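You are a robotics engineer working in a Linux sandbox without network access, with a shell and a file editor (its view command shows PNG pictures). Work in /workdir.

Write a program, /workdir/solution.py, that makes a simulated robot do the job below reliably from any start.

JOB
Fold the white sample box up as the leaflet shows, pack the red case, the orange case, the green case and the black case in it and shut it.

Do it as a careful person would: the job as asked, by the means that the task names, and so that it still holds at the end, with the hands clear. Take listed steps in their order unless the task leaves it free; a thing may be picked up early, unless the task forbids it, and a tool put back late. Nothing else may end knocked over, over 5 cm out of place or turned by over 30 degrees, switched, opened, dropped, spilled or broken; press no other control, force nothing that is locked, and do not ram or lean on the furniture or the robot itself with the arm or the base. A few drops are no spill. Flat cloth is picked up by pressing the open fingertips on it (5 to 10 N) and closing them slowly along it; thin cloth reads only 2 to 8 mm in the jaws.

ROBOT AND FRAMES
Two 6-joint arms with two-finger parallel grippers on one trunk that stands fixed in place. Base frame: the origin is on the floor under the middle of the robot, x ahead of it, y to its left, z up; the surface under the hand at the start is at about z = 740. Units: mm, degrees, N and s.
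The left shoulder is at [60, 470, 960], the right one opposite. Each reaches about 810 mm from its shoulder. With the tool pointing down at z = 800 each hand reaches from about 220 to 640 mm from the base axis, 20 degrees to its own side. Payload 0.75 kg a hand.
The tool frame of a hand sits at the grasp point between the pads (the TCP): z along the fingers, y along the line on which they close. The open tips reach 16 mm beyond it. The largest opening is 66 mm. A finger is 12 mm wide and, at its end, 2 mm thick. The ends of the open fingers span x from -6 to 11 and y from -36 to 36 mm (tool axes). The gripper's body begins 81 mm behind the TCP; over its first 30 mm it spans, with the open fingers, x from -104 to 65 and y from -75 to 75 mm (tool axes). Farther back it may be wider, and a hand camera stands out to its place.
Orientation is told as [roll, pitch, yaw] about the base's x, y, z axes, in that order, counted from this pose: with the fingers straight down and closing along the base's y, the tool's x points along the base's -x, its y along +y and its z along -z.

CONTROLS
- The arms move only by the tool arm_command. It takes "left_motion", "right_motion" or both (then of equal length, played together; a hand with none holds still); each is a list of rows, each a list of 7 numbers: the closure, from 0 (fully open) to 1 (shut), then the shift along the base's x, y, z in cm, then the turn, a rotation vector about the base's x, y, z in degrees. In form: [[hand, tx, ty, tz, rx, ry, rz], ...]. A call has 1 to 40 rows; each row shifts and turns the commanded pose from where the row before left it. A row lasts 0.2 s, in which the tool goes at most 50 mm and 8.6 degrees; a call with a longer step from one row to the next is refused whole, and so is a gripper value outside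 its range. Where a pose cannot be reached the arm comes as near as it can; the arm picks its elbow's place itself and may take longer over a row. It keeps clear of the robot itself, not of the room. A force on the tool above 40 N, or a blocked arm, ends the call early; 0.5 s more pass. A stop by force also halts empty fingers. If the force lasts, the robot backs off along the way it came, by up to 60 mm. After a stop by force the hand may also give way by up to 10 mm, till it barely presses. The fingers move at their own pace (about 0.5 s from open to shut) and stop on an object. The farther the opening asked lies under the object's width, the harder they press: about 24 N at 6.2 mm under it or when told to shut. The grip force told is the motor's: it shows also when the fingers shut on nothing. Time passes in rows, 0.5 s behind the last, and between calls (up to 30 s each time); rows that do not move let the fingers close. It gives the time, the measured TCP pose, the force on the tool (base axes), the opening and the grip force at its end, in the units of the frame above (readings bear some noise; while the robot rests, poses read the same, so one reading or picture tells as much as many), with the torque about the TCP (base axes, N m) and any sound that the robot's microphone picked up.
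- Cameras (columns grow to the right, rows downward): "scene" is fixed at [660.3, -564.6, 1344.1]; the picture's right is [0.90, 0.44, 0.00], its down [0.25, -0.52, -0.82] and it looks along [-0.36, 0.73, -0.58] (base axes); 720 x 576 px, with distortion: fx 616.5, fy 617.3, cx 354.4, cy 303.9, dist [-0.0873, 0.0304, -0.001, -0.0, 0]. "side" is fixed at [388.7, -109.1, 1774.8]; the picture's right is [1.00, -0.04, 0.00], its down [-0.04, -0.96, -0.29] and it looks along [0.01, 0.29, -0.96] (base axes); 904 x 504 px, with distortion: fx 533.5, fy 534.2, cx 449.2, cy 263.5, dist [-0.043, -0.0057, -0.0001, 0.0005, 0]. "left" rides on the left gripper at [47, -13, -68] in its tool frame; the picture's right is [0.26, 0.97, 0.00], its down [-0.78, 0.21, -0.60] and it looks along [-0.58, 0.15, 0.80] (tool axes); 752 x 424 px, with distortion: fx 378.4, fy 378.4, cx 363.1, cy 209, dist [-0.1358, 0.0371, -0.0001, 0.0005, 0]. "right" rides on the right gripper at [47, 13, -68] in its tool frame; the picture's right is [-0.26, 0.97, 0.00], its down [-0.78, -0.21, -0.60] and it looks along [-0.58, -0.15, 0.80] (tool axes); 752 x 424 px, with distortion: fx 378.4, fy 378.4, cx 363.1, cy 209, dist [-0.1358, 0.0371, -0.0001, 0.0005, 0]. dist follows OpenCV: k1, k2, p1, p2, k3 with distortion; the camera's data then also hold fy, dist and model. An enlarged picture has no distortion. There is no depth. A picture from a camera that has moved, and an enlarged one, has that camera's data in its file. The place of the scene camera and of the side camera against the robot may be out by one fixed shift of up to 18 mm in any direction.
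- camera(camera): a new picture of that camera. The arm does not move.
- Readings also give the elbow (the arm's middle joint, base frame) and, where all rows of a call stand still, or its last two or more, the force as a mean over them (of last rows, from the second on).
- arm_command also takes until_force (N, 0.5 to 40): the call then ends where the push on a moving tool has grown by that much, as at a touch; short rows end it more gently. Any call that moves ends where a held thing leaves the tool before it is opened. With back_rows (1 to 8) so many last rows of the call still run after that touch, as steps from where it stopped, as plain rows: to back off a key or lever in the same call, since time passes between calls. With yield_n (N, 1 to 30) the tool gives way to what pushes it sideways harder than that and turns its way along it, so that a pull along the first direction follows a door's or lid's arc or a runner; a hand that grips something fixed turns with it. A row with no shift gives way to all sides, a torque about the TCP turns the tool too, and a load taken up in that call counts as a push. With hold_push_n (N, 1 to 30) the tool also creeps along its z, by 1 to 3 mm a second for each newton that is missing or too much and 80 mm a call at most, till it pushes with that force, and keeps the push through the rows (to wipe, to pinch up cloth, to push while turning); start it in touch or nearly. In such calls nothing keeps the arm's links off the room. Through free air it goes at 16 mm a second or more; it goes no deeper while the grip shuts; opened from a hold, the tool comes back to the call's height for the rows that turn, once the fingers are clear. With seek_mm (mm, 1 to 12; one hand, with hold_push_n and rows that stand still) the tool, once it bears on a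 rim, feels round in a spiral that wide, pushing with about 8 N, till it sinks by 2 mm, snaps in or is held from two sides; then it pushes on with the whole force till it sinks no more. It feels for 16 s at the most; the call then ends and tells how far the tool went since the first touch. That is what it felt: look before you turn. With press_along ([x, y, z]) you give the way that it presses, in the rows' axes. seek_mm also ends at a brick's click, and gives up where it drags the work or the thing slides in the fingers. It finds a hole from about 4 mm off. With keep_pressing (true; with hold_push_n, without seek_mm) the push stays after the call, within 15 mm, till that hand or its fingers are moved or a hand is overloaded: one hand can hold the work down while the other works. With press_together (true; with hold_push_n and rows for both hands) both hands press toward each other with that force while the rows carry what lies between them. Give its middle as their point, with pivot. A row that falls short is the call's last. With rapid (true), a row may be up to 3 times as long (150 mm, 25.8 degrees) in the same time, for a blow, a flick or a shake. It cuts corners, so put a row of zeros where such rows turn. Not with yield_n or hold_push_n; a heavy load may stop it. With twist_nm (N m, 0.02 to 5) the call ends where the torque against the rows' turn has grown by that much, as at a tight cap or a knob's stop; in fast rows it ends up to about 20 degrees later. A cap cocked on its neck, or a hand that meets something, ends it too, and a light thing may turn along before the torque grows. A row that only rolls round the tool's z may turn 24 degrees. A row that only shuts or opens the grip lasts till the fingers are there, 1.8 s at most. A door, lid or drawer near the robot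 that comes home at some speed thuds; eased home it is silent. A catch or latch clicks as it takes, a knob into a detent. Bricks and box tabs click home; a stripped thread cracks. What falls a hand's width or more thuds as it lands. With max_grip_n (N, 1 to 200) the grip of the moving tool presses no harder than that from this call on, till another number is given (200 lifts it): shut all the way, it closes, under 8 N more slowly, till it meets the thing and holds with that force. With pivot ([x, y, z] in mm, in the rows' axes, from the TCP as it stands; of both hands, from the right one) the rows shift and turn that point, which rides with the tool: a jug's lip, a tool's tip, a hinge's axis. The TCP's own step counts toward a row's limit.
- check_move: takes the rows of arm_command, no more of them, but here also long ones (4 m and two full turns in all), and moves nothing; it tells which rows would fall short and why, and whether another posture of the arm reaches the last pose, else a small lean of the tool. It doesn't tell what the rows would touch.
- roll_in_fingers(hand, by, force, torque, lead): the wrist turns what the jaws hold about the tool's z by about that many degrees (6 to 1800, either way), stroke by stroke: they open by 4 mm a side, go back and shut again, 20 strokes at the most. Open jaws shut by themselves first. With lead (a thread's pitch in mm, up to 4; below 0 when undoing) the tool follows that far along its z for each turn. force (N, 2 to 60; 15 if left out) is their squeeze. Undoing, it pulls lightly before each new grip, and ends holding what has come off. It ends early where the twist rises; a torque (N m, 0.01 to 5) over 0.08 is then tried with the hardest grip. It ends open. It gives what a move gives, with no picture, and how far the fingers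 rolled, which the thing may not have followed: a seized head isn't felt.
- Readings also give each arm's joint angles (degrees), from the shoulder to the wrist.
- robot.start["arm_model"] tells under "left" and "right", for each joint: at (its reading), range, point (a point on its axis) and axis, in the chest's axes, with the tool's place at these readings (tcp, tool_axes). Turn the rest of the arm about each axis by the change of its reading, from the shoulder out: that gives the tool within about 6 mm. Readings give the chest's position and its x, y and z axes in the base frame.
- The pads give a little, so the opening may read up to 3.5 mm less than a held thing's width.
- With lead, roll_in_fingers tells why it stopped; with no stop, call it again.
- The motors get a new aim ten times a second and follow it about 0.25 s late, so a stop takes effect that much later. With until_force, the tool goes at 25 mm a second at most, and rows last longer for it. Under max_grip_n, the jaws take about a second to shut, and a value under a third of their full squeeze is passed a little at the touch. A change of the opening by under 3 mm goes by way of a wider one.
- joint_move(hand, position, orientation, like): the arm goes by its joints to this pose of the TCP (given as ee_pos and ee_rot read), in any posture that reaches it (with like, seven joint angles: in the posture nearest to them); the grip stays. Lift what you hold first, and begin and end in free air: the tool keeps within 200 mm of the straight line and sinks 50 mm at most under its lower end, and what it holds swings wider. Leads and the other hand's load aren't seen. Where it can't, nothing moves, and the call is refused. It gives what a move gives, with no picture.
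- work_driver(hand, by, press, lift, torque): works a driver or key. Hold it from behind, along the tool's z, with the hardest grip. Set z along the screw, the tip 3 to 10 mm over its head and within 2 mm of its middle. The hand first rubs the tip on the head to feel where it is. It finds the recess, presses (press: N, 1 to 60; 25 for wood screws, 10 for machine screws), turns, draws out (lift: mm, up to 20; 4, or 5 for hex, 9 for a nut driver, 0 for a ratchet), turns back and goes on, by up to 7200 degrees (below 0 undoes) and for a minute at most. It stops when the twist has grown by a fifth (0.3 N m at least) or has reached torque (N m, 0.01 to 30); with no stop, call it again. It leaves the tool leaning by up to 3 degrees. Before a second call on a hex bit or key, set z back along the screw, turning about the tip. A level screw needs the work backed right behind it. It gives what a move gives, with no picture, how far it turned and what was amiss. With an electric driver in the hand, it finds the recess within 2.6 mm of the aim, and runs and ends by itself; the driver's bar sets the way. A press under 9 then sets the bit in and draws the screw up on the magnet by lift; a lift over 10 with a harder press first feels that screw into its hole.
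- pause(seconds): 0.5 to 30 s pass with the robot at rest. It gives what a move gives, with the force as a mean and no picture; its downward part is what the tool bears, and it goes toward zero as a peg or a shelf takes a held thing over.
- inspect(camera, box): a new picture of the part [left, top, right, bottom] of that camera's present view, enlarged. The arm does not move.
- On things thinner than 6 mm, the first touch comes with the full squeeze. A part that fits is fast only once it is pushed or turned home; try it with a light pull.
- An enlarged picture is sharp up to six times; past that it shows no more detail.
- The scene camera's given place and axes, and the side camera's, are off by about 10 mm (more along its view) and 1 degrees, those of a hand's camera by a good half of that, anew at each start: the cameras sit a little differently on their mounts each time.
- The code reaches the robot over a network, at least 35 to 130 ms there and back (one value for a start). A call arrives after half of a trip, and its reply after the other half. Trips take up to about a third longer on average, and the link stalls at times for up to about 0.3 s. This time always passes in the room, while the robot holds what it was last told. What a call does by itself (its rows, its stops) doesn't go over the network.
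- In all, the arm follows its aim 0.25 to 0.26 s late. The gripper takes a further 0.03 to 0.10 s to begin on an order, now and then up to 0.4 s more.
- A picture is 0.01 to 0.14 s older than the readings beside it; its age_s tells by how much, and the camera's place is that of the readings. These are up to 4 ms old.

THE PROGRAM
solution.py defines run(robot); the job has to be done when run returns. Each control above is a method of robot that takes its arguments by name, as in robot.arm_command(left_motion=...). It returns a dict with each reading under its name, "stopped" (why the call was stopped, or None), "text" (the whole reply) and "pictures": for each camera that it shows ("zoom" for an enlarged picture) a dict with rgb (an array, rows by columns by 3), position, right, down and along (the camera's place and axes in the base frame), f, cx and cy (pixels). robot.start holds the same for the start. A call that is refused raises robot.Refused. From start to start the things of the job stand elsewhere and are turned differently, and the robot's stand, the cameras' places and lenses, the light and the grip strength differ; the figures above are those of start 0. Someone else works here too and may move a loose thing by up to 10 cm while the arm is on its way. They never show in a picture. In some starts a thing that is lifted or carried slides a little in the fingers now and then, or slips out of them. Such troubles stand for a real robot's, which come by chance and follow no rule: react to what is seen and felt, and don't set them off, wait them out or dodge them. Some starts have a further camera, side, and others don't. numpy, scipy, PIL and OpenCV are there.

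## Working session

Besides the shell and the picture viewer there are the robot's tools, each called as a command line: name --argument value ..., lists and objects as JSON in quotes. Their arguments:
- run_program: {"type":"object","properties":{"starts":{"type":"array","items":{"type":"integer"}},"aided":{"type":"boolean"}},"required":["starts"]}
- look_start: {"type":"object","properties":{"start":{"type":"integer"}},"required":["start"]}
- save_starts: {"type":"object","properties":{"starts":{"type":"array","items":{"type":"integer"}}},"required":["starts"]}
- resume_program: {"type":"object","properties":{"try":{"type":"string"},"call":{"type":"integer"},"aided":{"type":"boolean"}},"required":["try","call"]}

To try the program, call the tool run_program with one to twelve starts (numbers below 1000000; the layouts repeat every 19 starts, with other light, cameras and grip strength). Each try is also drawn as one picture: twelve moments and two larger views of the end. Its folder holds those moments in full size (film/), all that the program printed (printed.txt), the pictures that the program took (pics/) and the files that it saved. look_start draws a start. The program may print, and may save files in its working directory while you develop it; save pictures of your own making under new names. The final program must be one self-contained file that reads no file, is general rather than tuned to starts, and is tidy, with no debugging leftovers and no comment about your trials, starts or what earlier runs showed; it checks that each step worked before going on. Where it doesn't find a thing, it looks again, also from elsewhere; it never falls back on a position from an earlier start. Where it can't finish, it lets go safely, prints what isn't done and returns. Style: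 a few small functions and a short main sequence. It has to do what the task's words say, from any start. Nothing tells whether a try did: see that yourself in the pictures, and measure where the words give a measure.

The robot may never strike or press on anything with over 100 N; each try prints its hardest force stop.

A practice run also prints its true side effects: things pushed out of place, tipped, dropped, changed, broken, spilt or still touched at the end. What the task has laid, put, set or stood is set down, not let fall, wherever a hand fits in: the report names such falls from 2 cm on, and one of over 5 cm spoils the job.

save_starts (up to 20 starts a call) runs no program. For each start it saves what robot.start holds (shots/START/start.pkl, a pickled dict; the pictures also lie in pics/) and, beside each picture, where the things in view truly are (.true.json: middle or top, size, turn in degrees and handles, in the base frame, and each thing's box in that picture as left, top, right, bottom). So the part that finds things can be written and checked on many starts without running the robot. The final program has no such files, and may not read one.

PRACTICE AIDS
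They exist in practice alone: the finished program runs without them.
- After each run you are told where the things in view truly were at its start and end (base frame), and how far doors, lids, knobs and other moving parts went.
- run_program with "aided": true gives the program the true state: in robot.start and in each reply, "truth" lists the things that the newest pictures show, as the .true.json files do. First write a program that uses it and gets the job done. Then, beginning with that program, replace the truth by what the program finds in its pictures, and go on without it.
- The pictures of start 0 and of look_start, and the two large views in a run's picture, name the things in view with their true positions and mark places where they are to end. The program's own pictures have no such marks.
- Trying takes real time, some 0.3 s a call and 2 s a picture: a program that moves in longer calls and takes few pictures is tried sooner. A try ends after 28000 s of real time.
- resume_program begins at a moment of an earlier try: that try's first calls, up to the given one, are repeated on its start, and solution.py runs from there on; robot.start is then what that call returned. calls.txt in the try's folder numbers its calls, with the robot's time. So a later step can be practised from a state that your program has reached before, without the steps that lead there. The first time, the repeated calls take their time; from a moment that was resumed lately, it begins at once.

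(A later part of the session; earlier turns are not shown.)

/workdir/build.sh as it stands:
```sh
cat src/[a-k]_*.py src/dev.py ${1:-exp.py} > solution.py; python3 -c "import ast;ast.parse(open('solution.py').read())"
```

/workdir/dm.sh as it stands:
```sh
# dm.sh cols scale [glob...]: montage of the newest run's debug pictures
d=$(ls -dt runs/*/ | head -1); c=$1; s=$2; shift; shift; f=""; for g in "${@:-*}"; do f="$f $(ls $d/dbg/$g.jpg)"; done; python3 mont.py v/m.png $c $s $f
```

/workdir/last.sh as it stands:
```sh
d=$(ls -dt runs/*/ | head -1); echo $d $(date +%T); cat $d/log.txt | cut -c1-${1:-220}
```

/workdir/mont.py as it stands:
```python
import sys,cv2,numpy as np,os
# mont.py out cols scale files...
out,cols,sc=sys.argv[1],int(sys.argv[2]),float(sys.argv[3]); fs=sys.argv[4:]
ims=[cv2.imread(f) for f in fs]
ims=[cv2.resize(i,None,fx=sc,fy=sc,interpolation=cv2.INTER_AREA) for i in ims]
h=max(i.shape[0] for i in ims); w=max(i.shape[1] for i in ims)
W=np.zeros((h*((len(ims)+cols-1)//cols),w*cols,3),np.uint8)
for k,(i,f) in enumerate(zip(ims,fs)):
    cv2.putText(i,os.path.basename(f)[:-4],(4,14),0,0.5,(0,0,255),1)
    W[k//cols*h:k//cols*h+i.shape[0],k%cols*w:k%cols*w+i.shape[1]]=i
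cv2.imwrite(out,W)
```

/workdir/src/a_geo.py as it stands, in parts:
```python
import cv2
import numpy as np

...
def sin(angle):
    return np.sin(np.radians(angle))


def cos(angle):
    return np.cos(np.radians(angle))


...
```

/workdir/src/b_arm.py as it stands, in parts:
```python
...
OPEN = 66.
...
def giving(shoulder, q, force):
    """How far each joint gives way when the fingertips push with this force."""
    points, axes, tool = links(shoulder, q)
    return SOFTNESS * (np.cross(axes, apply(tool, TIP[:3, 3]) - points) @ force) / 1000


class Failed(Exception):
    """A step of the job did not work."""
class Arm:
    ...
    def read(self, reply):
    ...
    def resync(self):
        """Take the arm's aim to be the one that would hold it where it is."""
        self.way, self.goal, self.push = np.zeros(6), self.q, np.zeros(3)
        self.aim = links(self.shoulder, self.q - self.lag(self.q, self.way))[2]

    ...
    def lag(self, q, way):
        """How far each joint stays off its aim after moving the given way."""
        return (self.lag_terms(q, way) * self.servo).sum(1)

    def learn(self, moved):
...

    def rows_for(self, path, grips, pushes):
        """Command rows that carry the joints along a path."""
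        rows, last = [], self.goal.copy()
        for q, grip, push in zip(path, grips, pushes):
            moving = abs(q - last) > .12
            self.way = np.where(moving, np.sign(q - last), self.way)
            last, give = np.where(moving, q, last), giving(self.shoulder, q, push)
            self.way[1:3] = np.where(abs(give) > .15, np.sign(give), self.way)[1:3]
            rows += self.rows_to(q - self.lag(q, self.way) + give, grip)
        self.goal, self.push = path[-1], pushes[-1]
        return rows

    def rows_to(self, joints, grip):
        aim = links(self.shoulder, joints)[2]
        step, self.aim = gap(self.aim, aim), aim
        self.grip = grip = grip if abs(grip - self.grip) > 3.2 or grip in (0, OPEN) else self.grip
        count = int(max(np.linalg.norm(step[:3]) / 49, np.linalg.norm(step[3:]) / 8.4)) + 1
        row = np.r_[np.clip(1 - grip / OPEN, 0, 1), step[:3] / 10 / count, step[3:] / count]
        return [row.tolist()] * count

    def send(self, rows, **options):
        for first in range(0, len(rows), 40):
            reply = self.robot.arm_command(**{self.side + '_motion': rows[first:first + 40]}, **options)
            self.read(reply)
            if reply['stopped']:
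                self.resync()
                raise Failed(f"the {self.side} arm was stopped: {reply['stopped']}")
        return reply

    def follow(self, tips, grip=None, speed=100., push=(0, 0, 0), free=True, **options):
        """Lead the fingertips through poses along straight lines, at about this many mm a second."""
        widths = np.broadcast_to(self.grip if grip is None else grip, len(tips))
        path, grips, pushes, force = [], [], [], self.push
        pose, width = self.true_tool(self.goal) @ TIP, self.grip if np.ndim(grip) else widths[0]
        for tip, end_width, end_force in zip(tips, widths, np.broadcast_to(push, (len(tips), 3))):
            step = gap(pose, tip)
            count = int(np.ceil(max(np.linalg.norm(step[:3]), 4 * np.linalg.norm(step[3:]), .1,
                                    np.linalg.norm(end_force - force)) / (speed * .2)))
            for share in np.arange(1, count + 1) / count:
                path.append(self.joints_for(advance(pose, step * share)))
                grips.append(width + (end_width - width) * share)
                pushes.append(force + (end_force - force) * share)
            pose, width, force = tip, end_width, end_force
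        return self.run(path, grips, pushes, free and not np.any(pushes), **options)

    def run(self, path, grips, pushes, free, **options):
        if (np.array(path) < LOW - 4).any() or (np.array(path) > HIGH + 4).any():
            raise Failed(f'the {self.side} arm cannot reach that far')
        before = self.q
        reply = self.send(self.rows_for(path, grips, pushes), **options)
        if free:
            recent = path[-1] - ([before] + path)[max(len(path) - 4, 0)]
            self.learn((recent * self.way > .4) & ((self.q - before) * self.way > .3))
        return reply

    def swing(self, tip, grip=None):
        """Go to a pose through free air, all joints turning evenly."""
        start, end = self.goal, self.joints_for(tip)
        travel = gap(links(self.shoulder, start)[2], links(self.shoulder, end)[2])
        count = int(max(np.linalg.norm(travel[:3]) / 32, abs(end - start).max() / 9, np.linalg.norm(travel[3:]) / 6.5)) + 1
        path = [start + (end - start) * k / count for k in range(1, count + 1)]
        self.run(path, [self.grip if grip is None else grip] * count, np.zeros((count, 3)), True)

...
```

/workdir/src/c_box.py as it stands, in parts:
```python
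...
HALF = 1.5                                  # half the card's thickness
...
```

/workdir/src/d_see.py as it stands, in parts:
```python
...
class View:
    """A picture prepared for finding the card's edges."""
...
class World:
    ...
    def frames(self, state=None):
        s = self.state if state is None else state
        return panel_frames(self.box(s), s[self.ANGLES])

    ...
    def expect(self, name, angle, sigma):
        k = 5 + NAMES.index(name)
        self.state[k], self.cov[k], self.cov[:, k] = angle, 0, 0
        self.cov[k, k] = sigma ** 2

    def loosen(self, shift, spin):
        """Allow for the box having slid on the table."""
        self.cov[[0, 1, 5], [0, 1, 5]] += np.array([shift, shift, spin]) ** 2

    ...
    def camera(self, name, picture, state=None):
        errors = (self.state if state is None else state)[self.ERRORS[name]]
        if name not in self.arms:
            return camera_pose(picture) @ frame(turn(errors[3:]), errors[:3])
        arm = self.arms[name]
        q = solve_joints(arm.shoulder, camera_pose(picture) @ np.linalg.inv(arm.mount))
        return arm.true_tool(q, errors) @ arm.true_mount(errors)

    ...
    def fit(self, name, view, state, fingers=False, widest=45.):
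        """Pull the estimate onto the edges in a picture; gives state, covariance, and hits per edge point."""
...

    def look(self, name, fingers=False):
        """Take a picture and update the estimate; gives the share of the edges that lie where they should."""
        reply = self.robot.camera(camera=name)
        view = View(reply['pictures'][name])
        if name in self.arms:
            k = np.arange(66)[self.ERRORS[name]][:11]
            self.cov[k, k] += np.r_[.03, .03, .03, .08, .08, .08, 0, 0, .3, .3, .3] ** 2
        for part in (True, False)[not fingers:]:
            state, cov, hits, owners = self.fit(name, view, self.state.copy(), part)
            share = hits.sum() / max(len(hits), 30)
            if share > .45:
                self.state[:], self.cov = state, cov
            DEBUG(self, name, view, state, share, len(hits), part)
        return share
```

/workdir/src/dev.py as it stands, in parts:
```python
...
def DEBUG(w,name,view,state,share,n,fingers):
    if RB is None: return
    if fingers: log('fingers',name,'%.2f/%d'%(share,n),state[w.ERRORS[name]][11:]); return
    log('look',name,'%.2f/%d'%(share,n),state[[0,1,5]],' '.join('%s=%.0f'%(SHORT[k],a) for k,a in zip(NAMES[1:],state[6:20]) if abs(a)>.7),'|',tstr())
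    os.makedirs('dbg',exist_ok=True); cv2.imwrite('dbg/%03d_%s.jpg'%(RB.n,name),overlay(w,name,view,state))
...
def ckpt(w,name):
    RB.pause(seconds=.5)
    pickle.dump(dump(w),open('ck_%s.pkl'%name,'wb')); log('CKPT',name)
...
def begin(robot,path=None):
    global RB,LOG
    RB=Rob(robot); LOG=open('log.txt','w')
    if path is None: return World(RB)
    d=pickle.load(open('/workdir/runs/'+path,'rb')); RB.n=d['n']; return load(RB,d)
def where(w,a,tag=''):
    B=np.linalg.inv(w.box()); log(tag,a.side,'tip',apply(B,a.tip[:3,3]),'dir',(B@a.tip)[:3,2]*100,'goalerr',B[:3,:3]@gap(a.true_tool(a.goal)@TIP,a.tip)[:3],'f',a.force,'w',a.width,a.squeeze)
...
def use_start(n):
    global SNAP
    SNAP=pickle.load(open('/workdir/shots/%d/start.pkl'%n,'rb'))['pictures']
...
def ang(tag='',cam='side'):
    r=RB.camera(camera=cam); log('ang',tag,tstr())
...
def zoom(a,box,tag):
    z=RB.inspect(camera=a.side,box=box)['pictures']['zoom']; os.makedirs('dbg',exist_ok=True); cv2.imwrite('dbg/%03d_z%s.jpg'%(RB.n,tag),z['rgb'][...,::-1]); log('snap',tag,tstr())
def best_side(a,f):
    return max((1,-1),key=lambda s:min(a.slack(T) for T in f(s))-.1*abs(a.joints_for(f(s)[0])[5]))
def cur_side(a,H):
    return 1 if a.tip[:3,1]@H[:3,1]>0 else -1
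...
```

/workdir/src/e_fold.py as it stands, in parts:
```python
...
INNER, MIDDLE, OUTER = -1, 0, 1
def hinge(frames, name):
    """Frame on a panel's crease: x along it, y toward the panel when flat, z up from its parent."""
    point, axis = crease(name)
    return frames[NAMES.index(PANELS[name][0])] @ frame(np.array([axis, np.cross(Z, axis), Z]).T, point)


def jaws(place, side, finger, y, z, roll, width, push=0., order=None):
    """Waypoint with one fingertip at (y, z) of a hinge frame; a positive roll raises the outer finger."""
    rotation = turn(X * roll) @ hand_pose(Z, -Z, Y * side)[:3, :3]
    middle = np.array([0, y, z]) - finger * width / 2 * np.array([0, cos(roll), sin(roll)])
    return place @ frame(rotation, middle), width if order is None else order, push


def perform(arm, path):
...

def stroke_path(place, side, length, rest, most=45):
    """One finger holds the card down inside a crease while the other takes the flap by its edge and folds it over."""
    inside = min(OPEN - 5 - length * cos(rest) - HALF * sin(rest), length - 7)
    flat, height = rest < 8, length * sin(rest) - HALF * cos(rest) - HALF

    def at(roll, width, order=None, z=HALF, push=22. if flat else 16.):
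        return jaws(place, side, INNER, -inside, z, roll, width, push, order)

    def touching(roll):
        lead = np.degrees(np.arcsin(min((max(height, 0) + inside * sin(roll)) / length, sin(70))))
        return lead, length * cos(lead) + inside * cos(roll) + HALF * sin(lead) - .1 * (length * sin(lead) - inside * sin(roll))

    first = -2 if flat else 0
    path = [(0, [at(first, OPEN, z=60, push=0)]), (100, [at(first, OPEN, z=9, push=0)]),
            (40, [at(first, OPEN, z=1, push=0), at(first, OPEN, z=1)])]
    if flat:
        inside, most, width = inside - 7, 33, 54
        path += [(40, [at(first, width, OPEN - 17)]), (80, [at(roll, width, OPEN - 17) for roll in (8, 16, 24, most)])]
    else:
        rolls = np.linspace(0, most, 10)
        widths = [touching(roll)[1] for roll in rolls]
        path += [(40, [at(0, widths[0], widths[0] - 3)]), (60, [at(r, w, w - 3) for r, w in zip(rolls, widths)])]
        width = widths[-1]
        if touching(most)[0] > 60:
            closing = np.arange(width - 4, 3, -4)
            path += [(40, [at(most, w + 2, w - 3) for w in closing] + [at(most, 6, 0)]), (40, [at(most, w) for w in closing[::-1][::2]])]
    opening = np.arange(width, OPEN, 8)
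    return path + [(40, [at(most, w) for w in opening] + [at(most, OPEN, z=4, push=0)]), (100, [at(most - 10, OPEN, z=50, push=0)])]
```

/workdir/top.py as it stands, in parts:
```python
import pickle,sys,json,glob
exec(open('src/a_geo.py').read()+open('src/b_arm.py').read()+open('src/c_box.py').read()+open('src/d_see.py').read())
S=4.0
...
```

```bash
cd /workdir; python3 - <<'E'
s=open('src/d_see.py').read()
s=s[:s.index('    def look(self')]
s+='''    def look(self, name, fingers=False, guesses=({},), sigma=6.):
        """Take a picture and update the estimate, trying each guess at the crease angles.
        Gives the share of the edges that lie where they should."""
        view = View(self.robot.camera(camera=name)['pictures'][name])
        if name in self.arms:
            k = np.arange(66)[self.ERRORS[name]][:11]
            self.cov[k, k] += np.r_[.03, .03, .03, .08, .08, .08, 0, 0, .3, .3, .3] ** 2
        if fingers:
            state, cov, hits, _ = self.fit(name, view, self.state.copy(), True)
            if hits.sum() > .45 * max(len(hits), 30):
                self.state[:], self.cov = state, cov
            DEBUG(self, name, view, state, hits.mean(), len(hits), True)
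        fits = []
        for guess in guesses:
            for panel, angle in guess.items():
                self.expect(panel, angle, sigma)
            state, cov, hits, _ = self.fit(name, view, self.state.copy())
            fits.append((hits.sum() - .5 * len(hits), hits.sum() / max(len(hits), 30), state.copy(), cov, len(hits)))
        _, share, state, cov, count = max(fits, key=lambda fit: fit[0])
        if share > .45:
            self.state[:], self.cov = state, cov
        DEBUG(self, name, view, state, share, count, False)
        return share
'''
open('src/d_see.py','w').write(s)
s=open('src/e_fold.py').read()
s=s[:s.index('def stroke_path')]
s+='''def stroke_path(place, side, length, rest, goal=165, most=45):
    """One finger holds the card down inside a crease while the other takes the flap by its edge and folds it over.
    Gives the path and the angle that it should bring the flap to."""
    inside = min(OPEN - 5 - length * cos(rest) - HALF * sin(rest), length - 3)
    flat, height = rest < 8, max(length * sin(rest) - HALF * cos(rest) - HALF, 0)

    def at(roll, width, order=None, z=HALF, push=22. if flat else 19.):
        return jaws(place, side, INNER, -inside, z, roll, width, push, order)

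    def by_edge(roll):
        lead = np.degrees(np.arcsin(min((height + inside * sin(roll)) / length, sin(72))))
        recess = .1 * (length * sin(lead) - inside * sin(roll))
        return roll + lead, roll, length * cos(lead) + inside * cos(roll) + HALF * sin(lead) - recess

    def by_tip(angle):
        roll = min(most, most + (140 - angle) * .7)
        return angle, roll, (HALF + inside * sin(angle) + HALF * cos(angle)) / sin(angle - roll)

    first = -2 if flat else 0
    path = [(0, [at(first, OPEN, z=60, push=0)]), (100, [at(first, OPEN, z=9, push=0)]),
            (40, [at(first, OPEN, z=1, push=0), at(first, OPEN, z=1)])]
    if flat:
        inside, most = inside - 7, 33
        steps = [(45, roll, 54) for roll in (-2, 8, 16, 24, most)]
        path += [(40, [at(-2, 54, OPEN - 17)]), (80, [at(roll, 54, OPEN - 17) for _, roll, _ in steps[1:]])]
    else:
        steps = [by_edge(roll) for roll in np.linspace(0, most, 10)]
        if steps[-1][0] > most + 62 and inside > .72 * length:
            steps += [by_tip(angle) for angle in np.arange(most + 84, 175, 6)]
        steps = [step for step in steps if step[0] <= goal]
        path += [(40, [at(0, steps[0][2], steps[0][2] - 1)]), (70, [at(roll, width, width - 2) for _, roll, width in steps])]
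    angle, roll, width = steps[-1]
    back = [at(roll, w) for w in np.arange(width + 8, OPEN, 8)] + [at(roll, OPEN, z=4, push=0)]
    return path + [(50, back), (100, [at(min(roll, 25), OPEN, z=60, push=0)])], angle
'''
open('src/e_fold.py','w').write(s)
E
cat > exp.py <<'E'
def fold(w,a,name,L,want,goal=165):
    for k in range(4):
        rest=w.angle(name)
        if rest>want: break
        H=hinge(w.frames(),name); s=best_side(a,lambda s:[p[0] for st in stroke_path(H,s,L,rest)[0] for p in st[1]]) if k==0 else cur_side(a,H)
        P,reach=stroke_path(H,s,L,rest,goal); perform(a,P[:5]); where(w,a,'peak'); ang('%s planned %.0f'%(name,reach)); perform(a,P[5:])
        w.loosen(3,1); g=.56*(reach-10); w.look('left',guesses=[{name:x} for x in np.linspace(rest,g+5,int((g+5-rest)/12)+2)])
def main(robot):
    w=begin(robot,'013_start18/ck_cal.pkl'); use_start(18); a=w.arms['left']
    fold(w,a,'side+',42.8,80); fold(w,a,'side-',42.8,80)
    ckpt(w,'a')
E
sh build.sh
```

```text
(no output)
```

resume_program --try "013_start18" --call 8 --aided true

```text
start 18: the program ran to its end; ended at 49 s after 23 calls; force stops 0; side effects: sample box is still touched; sample box right side is still touched; picture: runs/032_start18/film.png
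truly, at the start (base frame, mm): white sample box middle [404.0, 214.0, 741.0], turned 31.0 degrees; case middle [617.0, 96.0, 748.0], turned -80.0 degrees; white sample box inside top [403.0, 216.0, 743.0], turned 31.0 degrees; case middle [542.0, -77.0, 748.0], turned 33.0 degrees; case middle [657.0, -128.0, 748.0], turned 2.0 degrees; case middle [413.0, -58.0, 748.0], turned -4.0 degrees; white sample box left side middle [311.0, 158.0, 741.0], turned to 0.0 degrees (shut 90.0, open 0.0); white sample box front wall middle [451.0, 137.0, 741.0], turned to -0.0 degrees (shut 90.0, open 0.0); white sample box left front ear middle [360.0, 79.0, 741.0], turned to -0.0 degrees (shut 90.0, open 0.0); white sample box wall top middle [464.0, 116.0, 741.0], turned to -0.0 degrees (shut 90.0, open 0.0); white sample box back wall middle [356.0, 292.0, 741.0], turned to -0.0 degrees (shut 90.0, open 0.0); white sample box left back ear middle [265.0, 235.0, 741.0], turned to 0.0 degrees (shut 90.0, open 0.0); white sample box inner wall middle [477.0, 95.0, 741.0], turned to 0.0 degrees (shut 90.0, open 0.0); white sample box right side middle [496.0, 271.0, 741.0], turned to 0.0 degrees (shut 90.0, open 0.0); white sample box right front ear middle [544.0, 191.0, 741.0], turned to -0.0 degrees (shut 90.0, open 0.0); white sample box right back ear middle [449.0, 347.0, 741.0], turned to 0.0 degrees (shut 90.0, open 0.0)
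truly, at the end (base frame, mm): white sample box middle [403.0, 215.0, 741.0], turned 32.0 degrees; case middle [617.0, 96.0, 748.0], turned -80.0 degrees; white sample box inside top [402.0, 216.0, 743.0], turned 32.0 degrees; case middle [542.0, -77.0, 748.0], turned 33.0 degrees; case middle [657.0, -128.0, 748.0], turned 2.0 degrees; case middle [413.0, -58.0, 748.0], turned -4.0 degrees; white sample box right side middle [483.0, 265.0, 762.0], turned to 69.1 degrees (shut 90.0, open 0.0); white sample box right front ear middle [532.0, 186.0, 762.0], turned to 0.0 degrees (shut 90.0, open 0.0); white sample box right back ear middle [435.0, 341.0, 762.0], turned to 0.4 degrees (shut 90.0, open 0.0); white sample box front wall middle [451.0, 138.0, 742.0], turned to 0.5 degrees (shut 90.0, open 0.0); white sample box back wall middle [355.0, 292.0, 742.0], turned to 0.1 degrees (shut 90.0, open 0.0); white sample box wall top middle [464.0, 117.0, 742.0], turned to -0.0 degrees (shut 90.0, open 0.0); white sample box inner wall middle [477.0, 96.0, 742.0], turned to -0.0 degrees (shut 90.0, open 0.0); white sample box right lid wing middle [391.0, 418.0, 742.0], turned to 0.0 degrees (shut 90.0, open 0.0); white sample box left side middle [311.0, 157.0, 742.0], turned to 0.2 degrees (shut 90.0, open 0.0); white sample box lid middle [310.0, 364.0, 742.0], turned to -0.1 degrees (shut 90.0, open 0.0)
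truly, parts that move: white sample box left side turns from 90 (shut) to 0 (open) degrees: 0 at the start, 0 to 0.2 on the way, 0.2 at the end; white sample box front wall turns from 90 (shut) to 0 (open) degrees: -0 at the start, -0 to 0.5 on the way, 0.5 at the end; white sample box left front ear turns from 90 (shut) to 0 (open) degrees: -0 at the start, -0 to -0 on the way, -0 at the end; white sample box wall top turns from 90 (shut) to 0 (open) degrees: -0 at the start, -0 to -0 on the way, -0 at the end; white sample box back wall turns from 90 (shut) to 0 (open) degrees: -0 at the start, -0 to 0.2 on the way, 0.1 at the end; white sample box left back ear turns from 90 (shut) to 0 (open) degrees: 0 at the start, 0 to 0 on the way, 0 at the end; white sample box inner wall turns from 90 (shut) to 0 (open) degrees: 0 at the start, 0 to 0 on the way, -0 at the end; white sample box right side turns from 90 (shut) to 0 (open) degrees: 0 at the start, 0 to 69.1 on the way, 69.1 at the end
```

```bash
cd /workdir; sh last.sh
```

```text
runs/032_start18/ 18:38:15
[13 22s] peak left tip [97.1 -0.3 14.9] dir [ 53.7   0.8 -84.4] goalerr [-0.8 -0.3 -1.3] f [ 3.6 -0.5 15.9] w 47.5 0.1
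[14 22s] ang side+ planned 45 T(405 215 741 y32 t0) 
[17 25s] look left 0.91/129 [403.2 216.   32. ]  | T(404 215 742 y32 t0) 
[22 34s] peak left tip [96.  -0.3 14.8] dir [ 54.2   0.9 -84.1] goalerr [-1.9 -0.3 -1.4] f [ 2.6 -0.8 18.7] w 46.9 0.1
[23 34s] ang side+ planned 45 T(403 215 741 y32 t0) s+=14
[26 37s] look left 0.91/130 [403.  216.8  32.1] s+=15 | T(403 215 741 y32 t0) s+=14
[31 48s]    !! stopped in row 19 (left hand): the held thing left the tool; the commanded pose is now the measured one
[31 48s] ion.py", line 719, in run
    try: main(robot)
         ~~~~^^^^^^^
  File "solution.py", line 766, in main
    fold(w,a,'side+',42.8,80); fold(w,a,'side-',42.8,80)
    ~~~~^^^^^^^^^^^^^^^^^^^^^
  File "solution.py", line 762, in fold
    P,reach=stroke_path(H,s,L,rest,goal); perform(a,P[:5]); where(w,a,'peak'); ang('%s planned %.0f'%(name,reach)); perform(a,P[5:])
                                          ~~~~~~~^^^^^^^^^
  File "solution.py", line 610, in perform
    arm.follow(poses, widths, speed, -np.outer(pushes, Z), free=speed >= 100)
    ~~~~~~~~~~^^^^^^^^^^^^^^^^^^^^^^^^^^^^^^^^^^^^^^^^^^^^^^^^^^^^^^^^^^^^^^^
  File "solution.py", line 242, in follow
    return self.run(path, grips, pushes, free and not np.any(pushes), **options)
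           ~~~~~~~~^^^^^^^^^^^^^^^^^^^^^^^^^^^^^^^^^^^^^^^^^^^^^^^^^^^^^^^^^^^^^
  File "solution.py", line 248, in run
    reply = self.send(self.rows_for(path, grips, pushes), **options)
  File "solution.py", line 225, in send
    raise Failed(f"the {self.side} arm was stopped: {reply['stopped']}")
<run_path>.Failed: the left arm was stopped: stopped in row 19 (left hand): the held thing left the tool; the commanded pose is now the measured one
```

```bash
cd /workdir; sed -n '/^def main/,$p' runs/024_start10/solution.py; cut -c1-200 runs/024_start10/log.txt; for r in 020 021 022 023; do echo == $r; sed -n '/^def main/,$p' runs/${r}_start10/solution.py | tail -n +3 | cut -c1-260; grep snap runs/${r}_start10/log.txt | sed 's/.*t0)//' | tr '\n' ','; done
```

```text
def main(robot):
    w=begin(robot,'013_start10/ck_cal.pkl'); use_start(10); L,R=w.arms['left'],w.arms['right']
    scoop(w,L,'side+',42.8)
    ckpt(w,'a')
[10 18s] above left tip [103.7  -0.4   9.3] dir [  -2.8   -0.3 -100. ] goalerr [ 2.4 -0.4  1.3] f [ 3.4 -1.7  5. ] w 65.9 0.1
[11 19s] down left tip [102.    1.9  -0.3] dir [ -4.    0.4 -99.9] goalerr [ 0.7  1.9 -0.3] f [-2.6  1.2 18.7] w 65.9 0.0
[12 21s] closed left tip [101.4   2.2  -0.2] dir [ -4.    0.2 -99.9] goalerr [ 0.6  2.2 -0.6] f [10.2 -4.5 24. ] w 55.4 17.3
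[13 21s] snap c T(363 224 741 y41 t0) s+=1
[14 22s] closed left tip [101.1   2.2   2. ] dir [  3.6   1.2 -99.9] goalerr [ 0.3  2.2 -0.6] f [ 9.  -1.8 25.9] w 55.5 17.4
[15 22s] snap c T(363 224 741 y41 t0) s+=7
[16 23s] closed left tip [100.8   2.1   4.8] dir [ 13.9   1.2 -99. ] goalerr [ 0.4  2.1 -0.9] f [ 8.2 -1.2 26.9] w 55.0 15.4
[17 23s] snap c T(363 224 741 y41 t0) s+=15
[18 24s] closed left tip [100.3   2.    6.8] dir [ 20.3   1.3 -97.9] goalerr [ 0.4  2.  -1. ] f [ 7.7 -2.  27.8] w 54.3 14.6
[19 24s] snap c T(363 224 741 y41 t0) s+=20
[20 26s] closed left tip [99.7  1.8  8.5] dir [ 27.3   1.2 -96.2] goalerr [ 0.5  1.8 -1.3] f [ 5.2 -0.8 29.2] w 53.9 13.5
[21 26s] snap c T(363 224 741 y41 t0) s+=25
[22 27s] closed left tip [98.5  1.7 11.5] dir [ 37.2   1.  -92.8] goalerr [ 0.8  1.7 -1.1] f [ 4.1  1.6 21.7] w 52.9 9.5
[23 27s] snap c T(363 224 741 y41 t0) s+=33
[24 28s] closed left tip [95.9  1.6 15.4] dir [ 52.3   0.9 -85.2] goalerr [ 1.4  1.6 -1.3] f [ 3.8  2.6 23.3] w 50.7 3.5
[25 28s] snap c T(363 224 741 y41 t0) s+=45
[26 31s] closed left tip [90.7  2.6 18.7] dir [ 69.9   1.4 -71.5] goalerr [ 1.4  2.6 -1.8] f [ 1.7  8.6 23.2] w 46.9 0.0
[27 31s] snap c T(363 224 741 y41 t0) s+=21
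[29 33s] pic off T(363 224 741 y41 t0) s+=21
[29 33s] CKPT a
== 020
    scoop(w,L,'side+',42.8)
    ckpt(w,'a')
 , s+=2, s+=15, , , , ,== 021
    scoop(w,L,'side+',42.8)
    ckpt(w,'a')
 , s+=2, s+=9, , , , , , ,== 022
    scoop(w,L,'side+',42.8)
    ckpt(w,'a')
 , s+=10, , , , , ,== 023
    scoop(w,L,'side+',42.8)
    ckpt(w,'a')
 , s+=15, s+=20, s+=25, s+=9, s+=9, s+=9,
```

```bash
cd /workdir; sed -n '/^def scoop/,/^def main/p' runs/024_start10/solution.py; grep -n "def jaws" -A8 runs/024_start10/solution.py
```

```text
def scoop(w,a,name,r,top=45,F=6,N=16,x=0,r0=-2):
    H=hinge(w,name); d=OPEN-r-5
    def at(ro,s):
        ph=ro+np.degrees(np.arcsin(d/r*sin(ro))); wd=np.hypot(d+r*cos(ph),r*sin(ph))
        return jaws(H,wd/2*cos(ro)-d+2,1.5+wd/2*sin(ro),ro,s,x)
    s=best_side(a,lambda s:[at(0,s),at(top,s)]); P=[jaws(H,OPEN/2-d,z,r0,s,x) for z in (50,8,0)]
    a.swing(P[0],OPEN)
    a.follow([P[1]]); where(w,a,'above')
    a.follow([P[2],P[2]],speed=30,push=[0*Z,-N*Z]); where(w,a,'down')
    for ro,g,N in ((-2,50,22),(2,50,22),(8,50,22),(12,50,22),(16,50,22),(22,50,22),(32,50,22),(45,50,22)):
        a.follow([at(ro,s)],g,speed=60,push=-N*Z); where(w,a,'closed'); zoom(a,[410,110,530,200],'c')
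    T=at(45,s); a.follow([T,shifted(T,Z*15),shifted(T,Z*50)],[a.grip,OPEN,OPEN],speed=80,free=False); tru(w,a,'off')
def main(robot):
587:def jaws(place, y, z, roll, side, x=0., lean=0.):
588-    """Hand pose in a hinge frame: fingers straight down at roll 0, the outer finger raised by a positive roll."""
589-    pose = hand_pose([x, y, z], -Z, Y * side)
590-    return place @ frame(turn(X * roll) @ turn(Y * lean) @ pose[:3, :3], pose[:3, 3])
591-# ---- development harness
592-import pickle, sys, time, os, traceback
593-np.set_printoptions(precision=1, suppress=True, linewidth=220)
594-TRUE={'right side':'side+','left side':'side-','right front ear':'front ear+','left front ear':'front ear-','right back ear':'back ear+','left back ear':'back ear-','front wall':'front','wall top':'rim','inner wall':'inner','back wall':'back','lid':'lid','right lid wing':'wing+','left lid wing':'wing-','lid flap':'flap'}
595-SHORT=dict(zip(NAMES,'B s+ s- fe+ fe- be+ be- F rim in bk lid w+ w- flap'.split()))
```

```bash
cd /workdir; cat > exp.py <<'E'
def main(robot):
    w=begin(robot,'013_start18/ck_cal.pkl'); use_start(18); a=w.arms['left']
    name='side+'; H=hinge(w.frames(),name); s=best_side(a,lambda s:[p[0] for st in stroke_path(H,s,42.8,0)[0] for p in st[1]])
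    at=lambda d,roll,wd,order=None,z=1.5,push=22: jaws(H,s,INNER,-d,z,roll,wd,push,order)
    perform(a,[(0,[at(18.2,-2,66,z=40,push=0)])])
    for r0 in (-2,-3,-4,-1):
        perform(a,[(100,[at(18.2,r0,66,z=8,push=0)]),(40,[at(18.2,r0,66,z=1,push=0),at(18.2,r0,66,z=1)])]); where(w,a,'down %.1f'%r0); zoom(a,[410,110,530,200],'d')
        perform(a,[(40,[at(11.2,r0,54,49)])]); where(w,a,'closed'); zoom(a,[410,110,530,200],'c')
        perform(a,[(80,[at(11.2,6,54,49)])]); where(w,a,'rolled'); zoom(a,[410,110,530,200],'r')
        perform(a,[(80,[at(18.2,2,66,66,z=8,push=0)])]); w.loosen(2,1); w.look('left'); H=hinge(w.frames(),name)
E
sh build.sh
```

```text
(no output)
```

resume_program --try "013_start18" --call 8 --aided true

```text
start 18: the program ran to its end; ended at 41 s after 37 calls; force stops 0; side effects: none; picture: runs/033_start18/film.png
truly, at the start (base frame, mm): white sample box middle [404.0, 214.0, 741.0], turned 31.0 degrees; case middle [617.0, 96.0, 748.0], turned -80.0 degrees; white sample box inside top [403.0, 216.0, 743.0], turned 31.0 degrees; case middle [542.0, -77.0, 748.0], turned 33.0 degrees; case middle [657.0, -128.0, 748.0], turned 2.0 degrees; case middle [413.0, -58.0, 748.0], turned -4.0 degrees; white sample box left side middle [311.0, 158.0, 741.0], turned to 0.0 degrees (shut 90.0, open 0.0); white sample box front wall middle [451.0, 137.0, 741.0], turned to -0.0 degrees (shut 90.0, open 0.0); white sample box left front ear middle [360.0, 79.0, 741.0], turned to -0.0 degrees (shut 90.0, open 0.0); white sample box wall top middle [464.0, 116.0, 741.0], turned to -0.0 degrees (shut 90.0, open 0.0); white sample box back wall middle [356.0, 292.0, 741.0], turned to -0.0 degrees (shut 90.0, open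 0.0); white sample box left back ear middle [265.0, 235.0, 741.0], turned to 0.0 degrees (shut 90.0, open 0.0); white sample box inner wall middle [477.0, 95.0, 741.0], turned to 0.0 degrees (shut 90.0, open 0.0); white sample box right side middle [496.0, 271.0, 741.0], turned to 0.0 degrees (shut 90.0, open 0.0); white sample box right front ear middle [544.0, 191.0, 741.0], turned to -0.0 degrees (shut 90.0, open 0.0); white sample box right back ear middle [449.0, 347.0, 741.0], turned to 0.0 degrees (shut 90.0, open 0.0)
truly, at the end (base frame, mm): white sample box middle [377.0, 210.0, 741.0], turned 31.0 degrees; case middle [617.0, 96.0, 748.0], turned -80.0 degrees; white sample box inside top [377.0, 211.0, 743.0], turned 31.0 degrees; case middle [542.0, -77.0, 748.0], turned 33.0 degrees; case middle [657.0, -128.0, 748.0], turned 2.0 degrees; case middle [413.0, -58.0, 748.0], turned -4.0 degrees; white sample box right side middle [470.0, 266.0, 742.0], turned to 0.2 degrees (shut 90.0, open 0.0); white sample box right front ear middle [518.0, 186.0, 742.0], turned to 0.5 degrees (shut 90.0, open 0.0); white sample box right back ear middle [423.0, 342.0, 742.0], turned to 0.5 degrees (shut 90.0, open 0.0); white sample box front wall middle [425.0, 132.0, 742.0], turned to 0.2 degrees (shut 90.0, open 0.0); white sample box back wall middle [330.0, 287.0, 742.0], turned to 0.0 degrees (shut 90.0, open 0.0); white sample box wall top middle [437.0, 111.0, 742.0], turned to 0.0 degrees (shut 90.0, open 0.0); white sample box inner wall middle [450.0, 90.0, 742.0], turned to -0.0 degrees (shut 90.0, open 0.0); white sample box right lid wing middle [369.0, 413.0, 742.0], turned to 0.3 degrees (shut 90.0, open 0.0); box leaflet middle [628.0, 419.0,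 873.0], turned -51.0 degrees; white sample box lid middle [286.0, 360.0, 742.0], turned to -0.0 degrees (shut 90.0, open 0.0)
truly, parts that move: white sample box left side turns from 90 (shut) to 0 (open) degrees: 0 at the start, 0 to 0 on the way, 0 at the end; white sample box front wall turns from 90 (shut) to 0 (open) degrees: -0 at the start, -0 to 0.4 on the way, 0.2 at the end; white sample box left front ear turns from 90 (shut) to 0 (open) degrees: -0 at the start, -0 to -0 on the way, -0 at the end; white sample box wall top turns from 90 (shut) to 0 (open) degrees: -0 at the start, -0 to -0 on the way, 0 at the end; white sample box back wall turns from 90 (shut) to 0 (open) degrees: -0 at the start, -0 to 0.3 on the way, 0 at the end; white sample box left back ear turns from 90 (shut) to 0 (open) degrees: 0 at the start, 0 to 0 on the way, 0 at the end; white sample box inner wall turns from 90 (shut) to 0 (open) degrees: 0 at the start, 0 to 0 on the way, -0 at the end; white sample box right side turns from 90 (shut) to 0 (open) degrees: 0 at the start, 0 to 11.8 on the way, 0.2 at the end
```

```bash
cd /workdir; sh last.sh; bash dm.sh 3 0.5 '*_z*'
```

```text
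runs/033_start18/ 18:40:57
[11 18s] down -2.0 left tip [104.    0.2  -0.1] dir [  -3.1   -0.2 -100. ] goalerr [2.7 0.2 0.1] f [ 6.9 -1.7 22.8] w 66.0 0.1
[12 18s] snap d T(404 214 741 y31 t0) 
[13 20s] closed left tip [102.9  -0.1   0. ] dir [ -3.4   0.  -99.9] goalerr [ 0.6 -0.1 -0.5] f [-9.4  3.9 18.6] w 53.1 13.9
[14 20s] snap c T(405 214 741 y31 t0) 
[15 21s] rolled left tip [102.6  -0.4   3.9] dir [ 10.5   1.1 -99.4] goalerr [ 0.5 -0.4 -0.4] f [ 8.5 -3.3 24. ] w 53.3 13.1
[16 21s] snap r T(405 214 741 y31 t0) s+=11
[18 22s] look left 0.84/148 [399.5 213.2  31.5]  | T(399 212 741 y31 t0) 
[20 25s] down -3.0 left tip [103.5  -3.9  -0.3] dir [ -4.4  -1.3 -99.9] goalerr [ 2.3 -3.9  0.5] f [ 7.1 -5.3 18.2] w 65.8 0.0
[21 25s] snap d T(399 212 741 y31 t0) 
[22 26s] closed left tip [103.7  -1.6  -0.1] dir [ -4.9  -0.8 -99.9] goalerr [ 1.5 -1.6 -0.2] f [12.  -6.5 18.1] w 52.6 11.5
[23 26s] snap c T(399 213 741 y32 t0) 
[24 27s] rolled left tip [103.3  -1.9   3.8] dir [ 10.7  -0.1 -99.4] goalerr [ 1.2 -1.9 -0.5] f [12.  -4.4 20.5] w 52.3 10.2
[25 27s] snap r T(399 213 741 y32 t0) s+=12
[27 29s] look left 0.79/146 [391.9 212.9  31.6]  | T(391 212 741 y32 t0) 
[29 32s] down -4.0 left tip [102.3   0.1   0.5] dir [ -6.8  -0.  -99.8] goalerr [1.1 0.1 1.8] f [ 2.   0.3 24. ] w 64.9 0.1
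[30 32s] snap d T(391 212 741 y32 t0) 
[31 33s] closed left tip [107.8   0.3  -0.2] dir [ -5.5  -0.6 -99.8] goalerr [5.6 0.3 0.2] f [-3.6  3.2 15.1] w 50.3 3.2
[32 33s] snap c T(392 212 741 y32 t0) 
[33 34s] rolled left tip [107.2   0.2   3.5] dir [ 10.9   0.5 -99.4] goalerr [ 5.   0.2 -0.8] f [13.  -1.9 19.5] w 48.1 0.1
[34 34s] snap r T(392 212 741 y32 t0) 
[36 35s] look left 0.14/158 [389.8 214.7  31.4]  | T(379 208 742 y31 t0) 
[38 38s] down -1.0 left tip [101.2  -0.6   0.4] dir [  -2.    -0.3 -100. ] goalerr [-0.1 -0.6 -0.1] f [-0.4 -0.5 20. ] w 65.6 0.4
[39 38s] snap d T(379 208 741 y31 t0) 
[40 39s] closed left tip [97.1 -1.   0.1] dir [  -2.9    0.1 -100. ] goalerr [-5.2 -1.  -0.9] f [ 0.4 -3.8 19.5] w 49.2 2.7
[41 39s] snap c T(383 210 741 y31 t0) 
[42 40s] rolled left tip [97.2 -1.3  3.2] dir [  9.4   1.2 -99.5] goalerr [-4.9 -1.3 -1.1] f [ 4.4 -5.2 24.9] w 49.1 1.1
[43 40s] snap r T(383 210 741 y31 t0) 
[45 41s] look left 0.12/155 [389.  214.5  31.2]  | T(377 210 741 y31 t0) 
```

View /workdir/v/m.png

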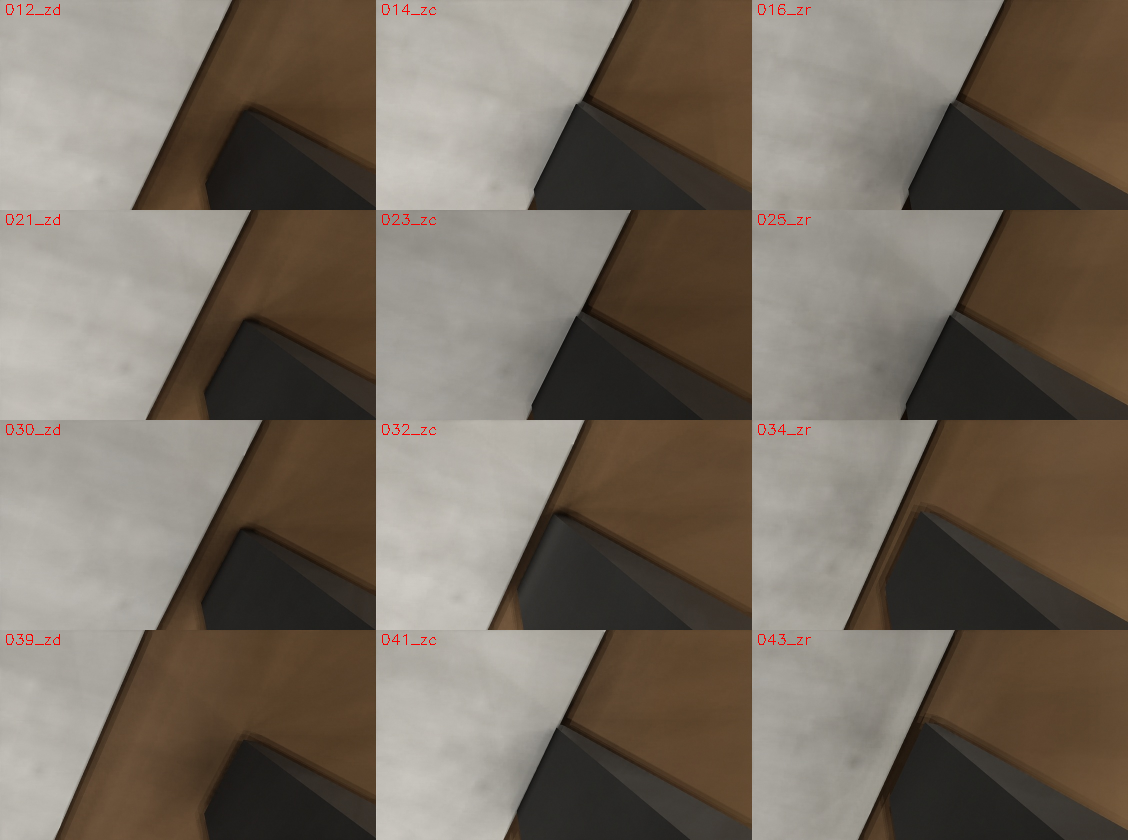

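```bash
cd /workdir; python3 - <<'E'
s=open('src/b_arm.py').read()
a=s.index('    def rows_for(self'); b=s.index('    def rows_to(self')
s=s[:a]+'''    def rows_for(self, path, grips, pushes):
        """Command rows that carry the joints along a path, and the point of the path that each row aims at."""
        rows, aims, last = [], [], self.goal.copy()
        for k, (q, grip, push) in enumerate(zip(path, grips, pushes)):
            moving = abs(q - last) > .12
            self.way = np.where(moving, np.sign(q - last), self.way)
            last, give = np.where(moving, q, last), giving(self.shoulder, q, push)
            self.way[1:3] = np.where(abs(give) > .15, np.sign(give), self.way)[1:3]
            rows += self.rows_to(q - self.lag(q, self.way) + give, grip)
            aims += [k] * (len(rows) - len(aims))
        self.goal, self.push = path[-1], pushes[-1]
        return rows, aims

'''+s[b:]
a=s.index('    def send(self'); b=s.index('    def follow(self')
s=s[:a]+'''    def send(self, rows, **options):
        """Play the rows; gives the row at which something left the fingers, if it did."""
        for first in range(0, len(rows), 40):
            self.reply = self.robot.arm_command(**{self.side + '_motion': rows[first:first + 40]}, **options)
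            self.read(self.reply)
            stop = self.reply['stopped']
            if stop:
                self.resync()
                if 'left the tool' not in stop:
                    raise Failed(f'the {self.side} arm was {stop}')
                row = re.search(r'row (\\d+)', stop)
                return first + int(row[1]) - 1 if row else min(first + 40, len(rows)) - 1

'''+s[b:]
a=s.index('        before = self.q\n        reply = self.send'); b=s.index('    def swing(self')
s=s[:a]+'''        before = self.q
        rows, aims = self.rows_for(path, grips, pushes)
        row = self.send(rows, **options)
        if row is not None:
            rest = max(aims[row], 1) if len(path) > 1 else 0
            self.run(path[rest:], grips[rest:], pushes[rest:], False, **options)
        elif free:
            recent = path[-1] - ([before] + path)[max(len(path) - 4, 0)]
            self.learn((recent * self.way > .4) & ((self.q - before) * self.way > .3))

'''+s[b:]
s=s.replace("        return self.run(path, grips, pushes, free and","        self.run(path, grips, pushes, free and")
open('src/b_arm.py','w').write(s)
s=open('src/a_geo.py').read()
s=s.replace("import cv2\n","import re\n\nimport cv2\n",1)
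open('src/a_geo.py','w').write(s)
s=open('src/e_fold.py').read()
s=s.replace("goal=165, most=45):","goal=165, first=-2.3, most=45):").replace("    first = -2 if flat else 0\n","    first = first if flat else 0\n")
s=s.replace("""for roll in (-2, 8, 16, 24, most)]
        path += [(40, [at(-2, 54, OPEN - 17)]), (80, [at(roll, 54, OPEN - 17) for _, roll, _ in steps[1:]])]""","""for roll in (first, 8, 16, 24, most)]
        path += [(40, [at(first, 54, OPEN - 18)]), (50, [at(roll, 54, OPEN - 18) for _, roll, _ in steps[1:]])]""")
s=s.replace("inside - 7, 33","inside - 7, 30")
open('src/e_fold.py','w').write(s)
E
cat > exp.py <<'E'
def fold(w,a,name,L,want,goal=165):
    for k in range(6):
        rest=w.angle(name)
        if rest>want: break
        H=hinge(w.frames(),name); s=best_side(a,lambda s:[p[0] for st in stroke_path(H,s,L,rest)[0] for p in st[1]]) if k==0 else cur_side(a,H)
        P,reach=stroke_path(H,s,L,rest,goal); perform(a,P[:4]); where(w,a,'closed')
        try: perform(a,P[4:5])
        except Failed: pass
        where(w,a,'peak'); ang('%s planned %.0f'%(name,reach)); perform(a,P[5:])
        w.loosen(3,1); g=.56*(reach-10); w.look('left',guesses=[{name:x} for x in np.linspace(rest,g+5,int((g+5-rest)/12)+2)])
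def main(robot):
    w=begin(robot,'013_start18/ck_cal.pkl'); use_start(18); a=w.arms['left']
    fold(w,a,'side+',42.8,80); fold(w,a,'side-',42.8,80)
    ckpt(w,'a')
E
sh build.sh
```

```text
(no output)
```

resume_program --try "013_start18" --call 8 --aided true

```text
start 18: the program ran to its end; ended at 158 s after 89 calls; force stops 1, the hardest at 43 N; side effects: none; picture: runs/034_start18/film.png
truly, at the start (base frame, mm): white sample box middle [404.0, 214.0, 741.0], turned 31.0 degrees; case middle [617.0, 96.0, 748.0], turned -80.0 degrees; white sample box inside top [403.0, 216.0, 743.0], turned 31.0 degrees; case middle [542.0, -77.0, 748.0], turned 33.0 degrees; case middle [657.0, -128.0, 748.0], turned 2.0 degrees; case middle [413.0, -58.0, 748.0], turned -4.0 degrees; white sample box left side middle [311.0, 158.0, 741.0], turned to 0.0 degrees (shut 90.0, open 0.0); white sample box front wall middle [451.0, 137.0, 741.0], turned to -0.0 degrees (shut 90.0, open 0.0); white sample box left front ear middle [360.0, 79.0, 741.0], turned to -0.0 degrees (shut 90.0, open 0.0); white sample box wall top middle [464.0, 116.0, 741.0], turned to -0.0 degrees (shut 90.0, open 0.0); white sample box back wall middle [356.0, 292.0, 741.0], turned to -0.0 degrees (shut 90.0, open 0.0); white sample box left back ear middle [265.0, 235.0, 741.0], turned to 0.0 degrees (shut 90.0, open 0.0); white sample box inner wall middle [477.0, 95.0, 741.0], turned to 0.0 degrees (shut 90.0, open 0.0); white sample box right side middle [496.0, 271.0, 741.0], turned to 0.0 degrees (shut 90.0, open 0.0); white sample box right front ear middle [544.0, 191.0, 741.0], turned to -0.0 degrees (shut 90.0, open 0.0); white sample box right back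 ear middle [449.0, 347.0, 741.0], turned to 0.0 degrees (shut 90.0, open 0.0)
truly, at the end (base frame, mm): white sample box middle [406.0, 229.0, 742.0], turned 32.0 degrees; case middle [617.0, 96.0, 748.0], turned -80.0 degrees; white sample box inside top [406.0, 230.0, 743.0], turned 32.0 degrees; case middle [542.0, -77.0, 748.0], turned 33.0 degrees; case middle [657.0, -128.0, 748.0], turned 2.0 degrees; case middle [413.0, -58.0, 748.0], turned -4.0 degrees; white sample box left side middle [316.0, 173.0, 750.0], turned to 24.1 degrees (shut 90.0, open 0.0); white sample box left back ear middle [269.0, 250.0, 750.0], turned to 0.7 degrees (shut 90.0, open 0.0); white sample box left front ear middle [365.0, 94.0, 750.0], turned to 0.2 degrees (shut 90.0, open 0.0); white sample box front wall middle [454.0, 152.0, 742.0], turned to 0.7 degrees (shut 90.0, open 0.0); white sample box back wall middle [359.0, 306.0, 742.0], turned to 0.1 degrees (shut 90.0, open 0.0); white sample box wall top middle [467.0, 130.0, 742.0], turned to -0.0 degrees (shut 90.0, open 0.0); white sample box inner wall middle [480.0, 110.0, 742.0], turned to -0.0 degrees (shut 90.0, open 0.0); white sample box left lid wing middle [229.0, 330.0, 742.0], turned to 0.0 degrees (shut 90.0, open 0.0); white sample box right side middle [482.0, 275.0, 763.0], turned to 83.7 degrees (shut 90.0, open 0.0); white sample box lid middle [314.0, 379.0, 742.0], turned to -0.1 degrees (shut 90.0, open 0.0)
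truly, parts that move: white sample box left side turns from 90 (shut) to 0 (open) degrees: 0 at the start, 0 to 39.6 on the way, 24.1 at the end; white sample box front wall turns from 90 (shut) to 0 (open) degrees: -0 at the start, -0 to 1 on the way, 0.7 at the end; white sample box left front ear turns from 90 (shut) to 0 (open) degrees: -0 at the start, -0 to 0.2 on the way, 0.2 at the end; white sample box wall top turns from 90 (shut) to 0 (open) degrees: -0 at the start, -0 to -0 on the way, -0 at the end; white sample box back wall turns from 90 (shut) to 0 (open) degrees: -0 at the start, -0 to 0.3 on the way, 0.1 at the end; white sample box left back ear turns from 90 (shut) to 0 (open) degrees: 0 at the start, 0 to 0.7 on the way, 0.7 at the end; white sample box inner wall turns from 90 (shut) to 0 (open) degrees: 0 at the start, 0 to 0 on the way, -0 at the end; white sample box right side turns from 90 (shut) to 0 (open) degrees: 0 at the start, 0 to 149.4 on the way, 83.7 at the end
```

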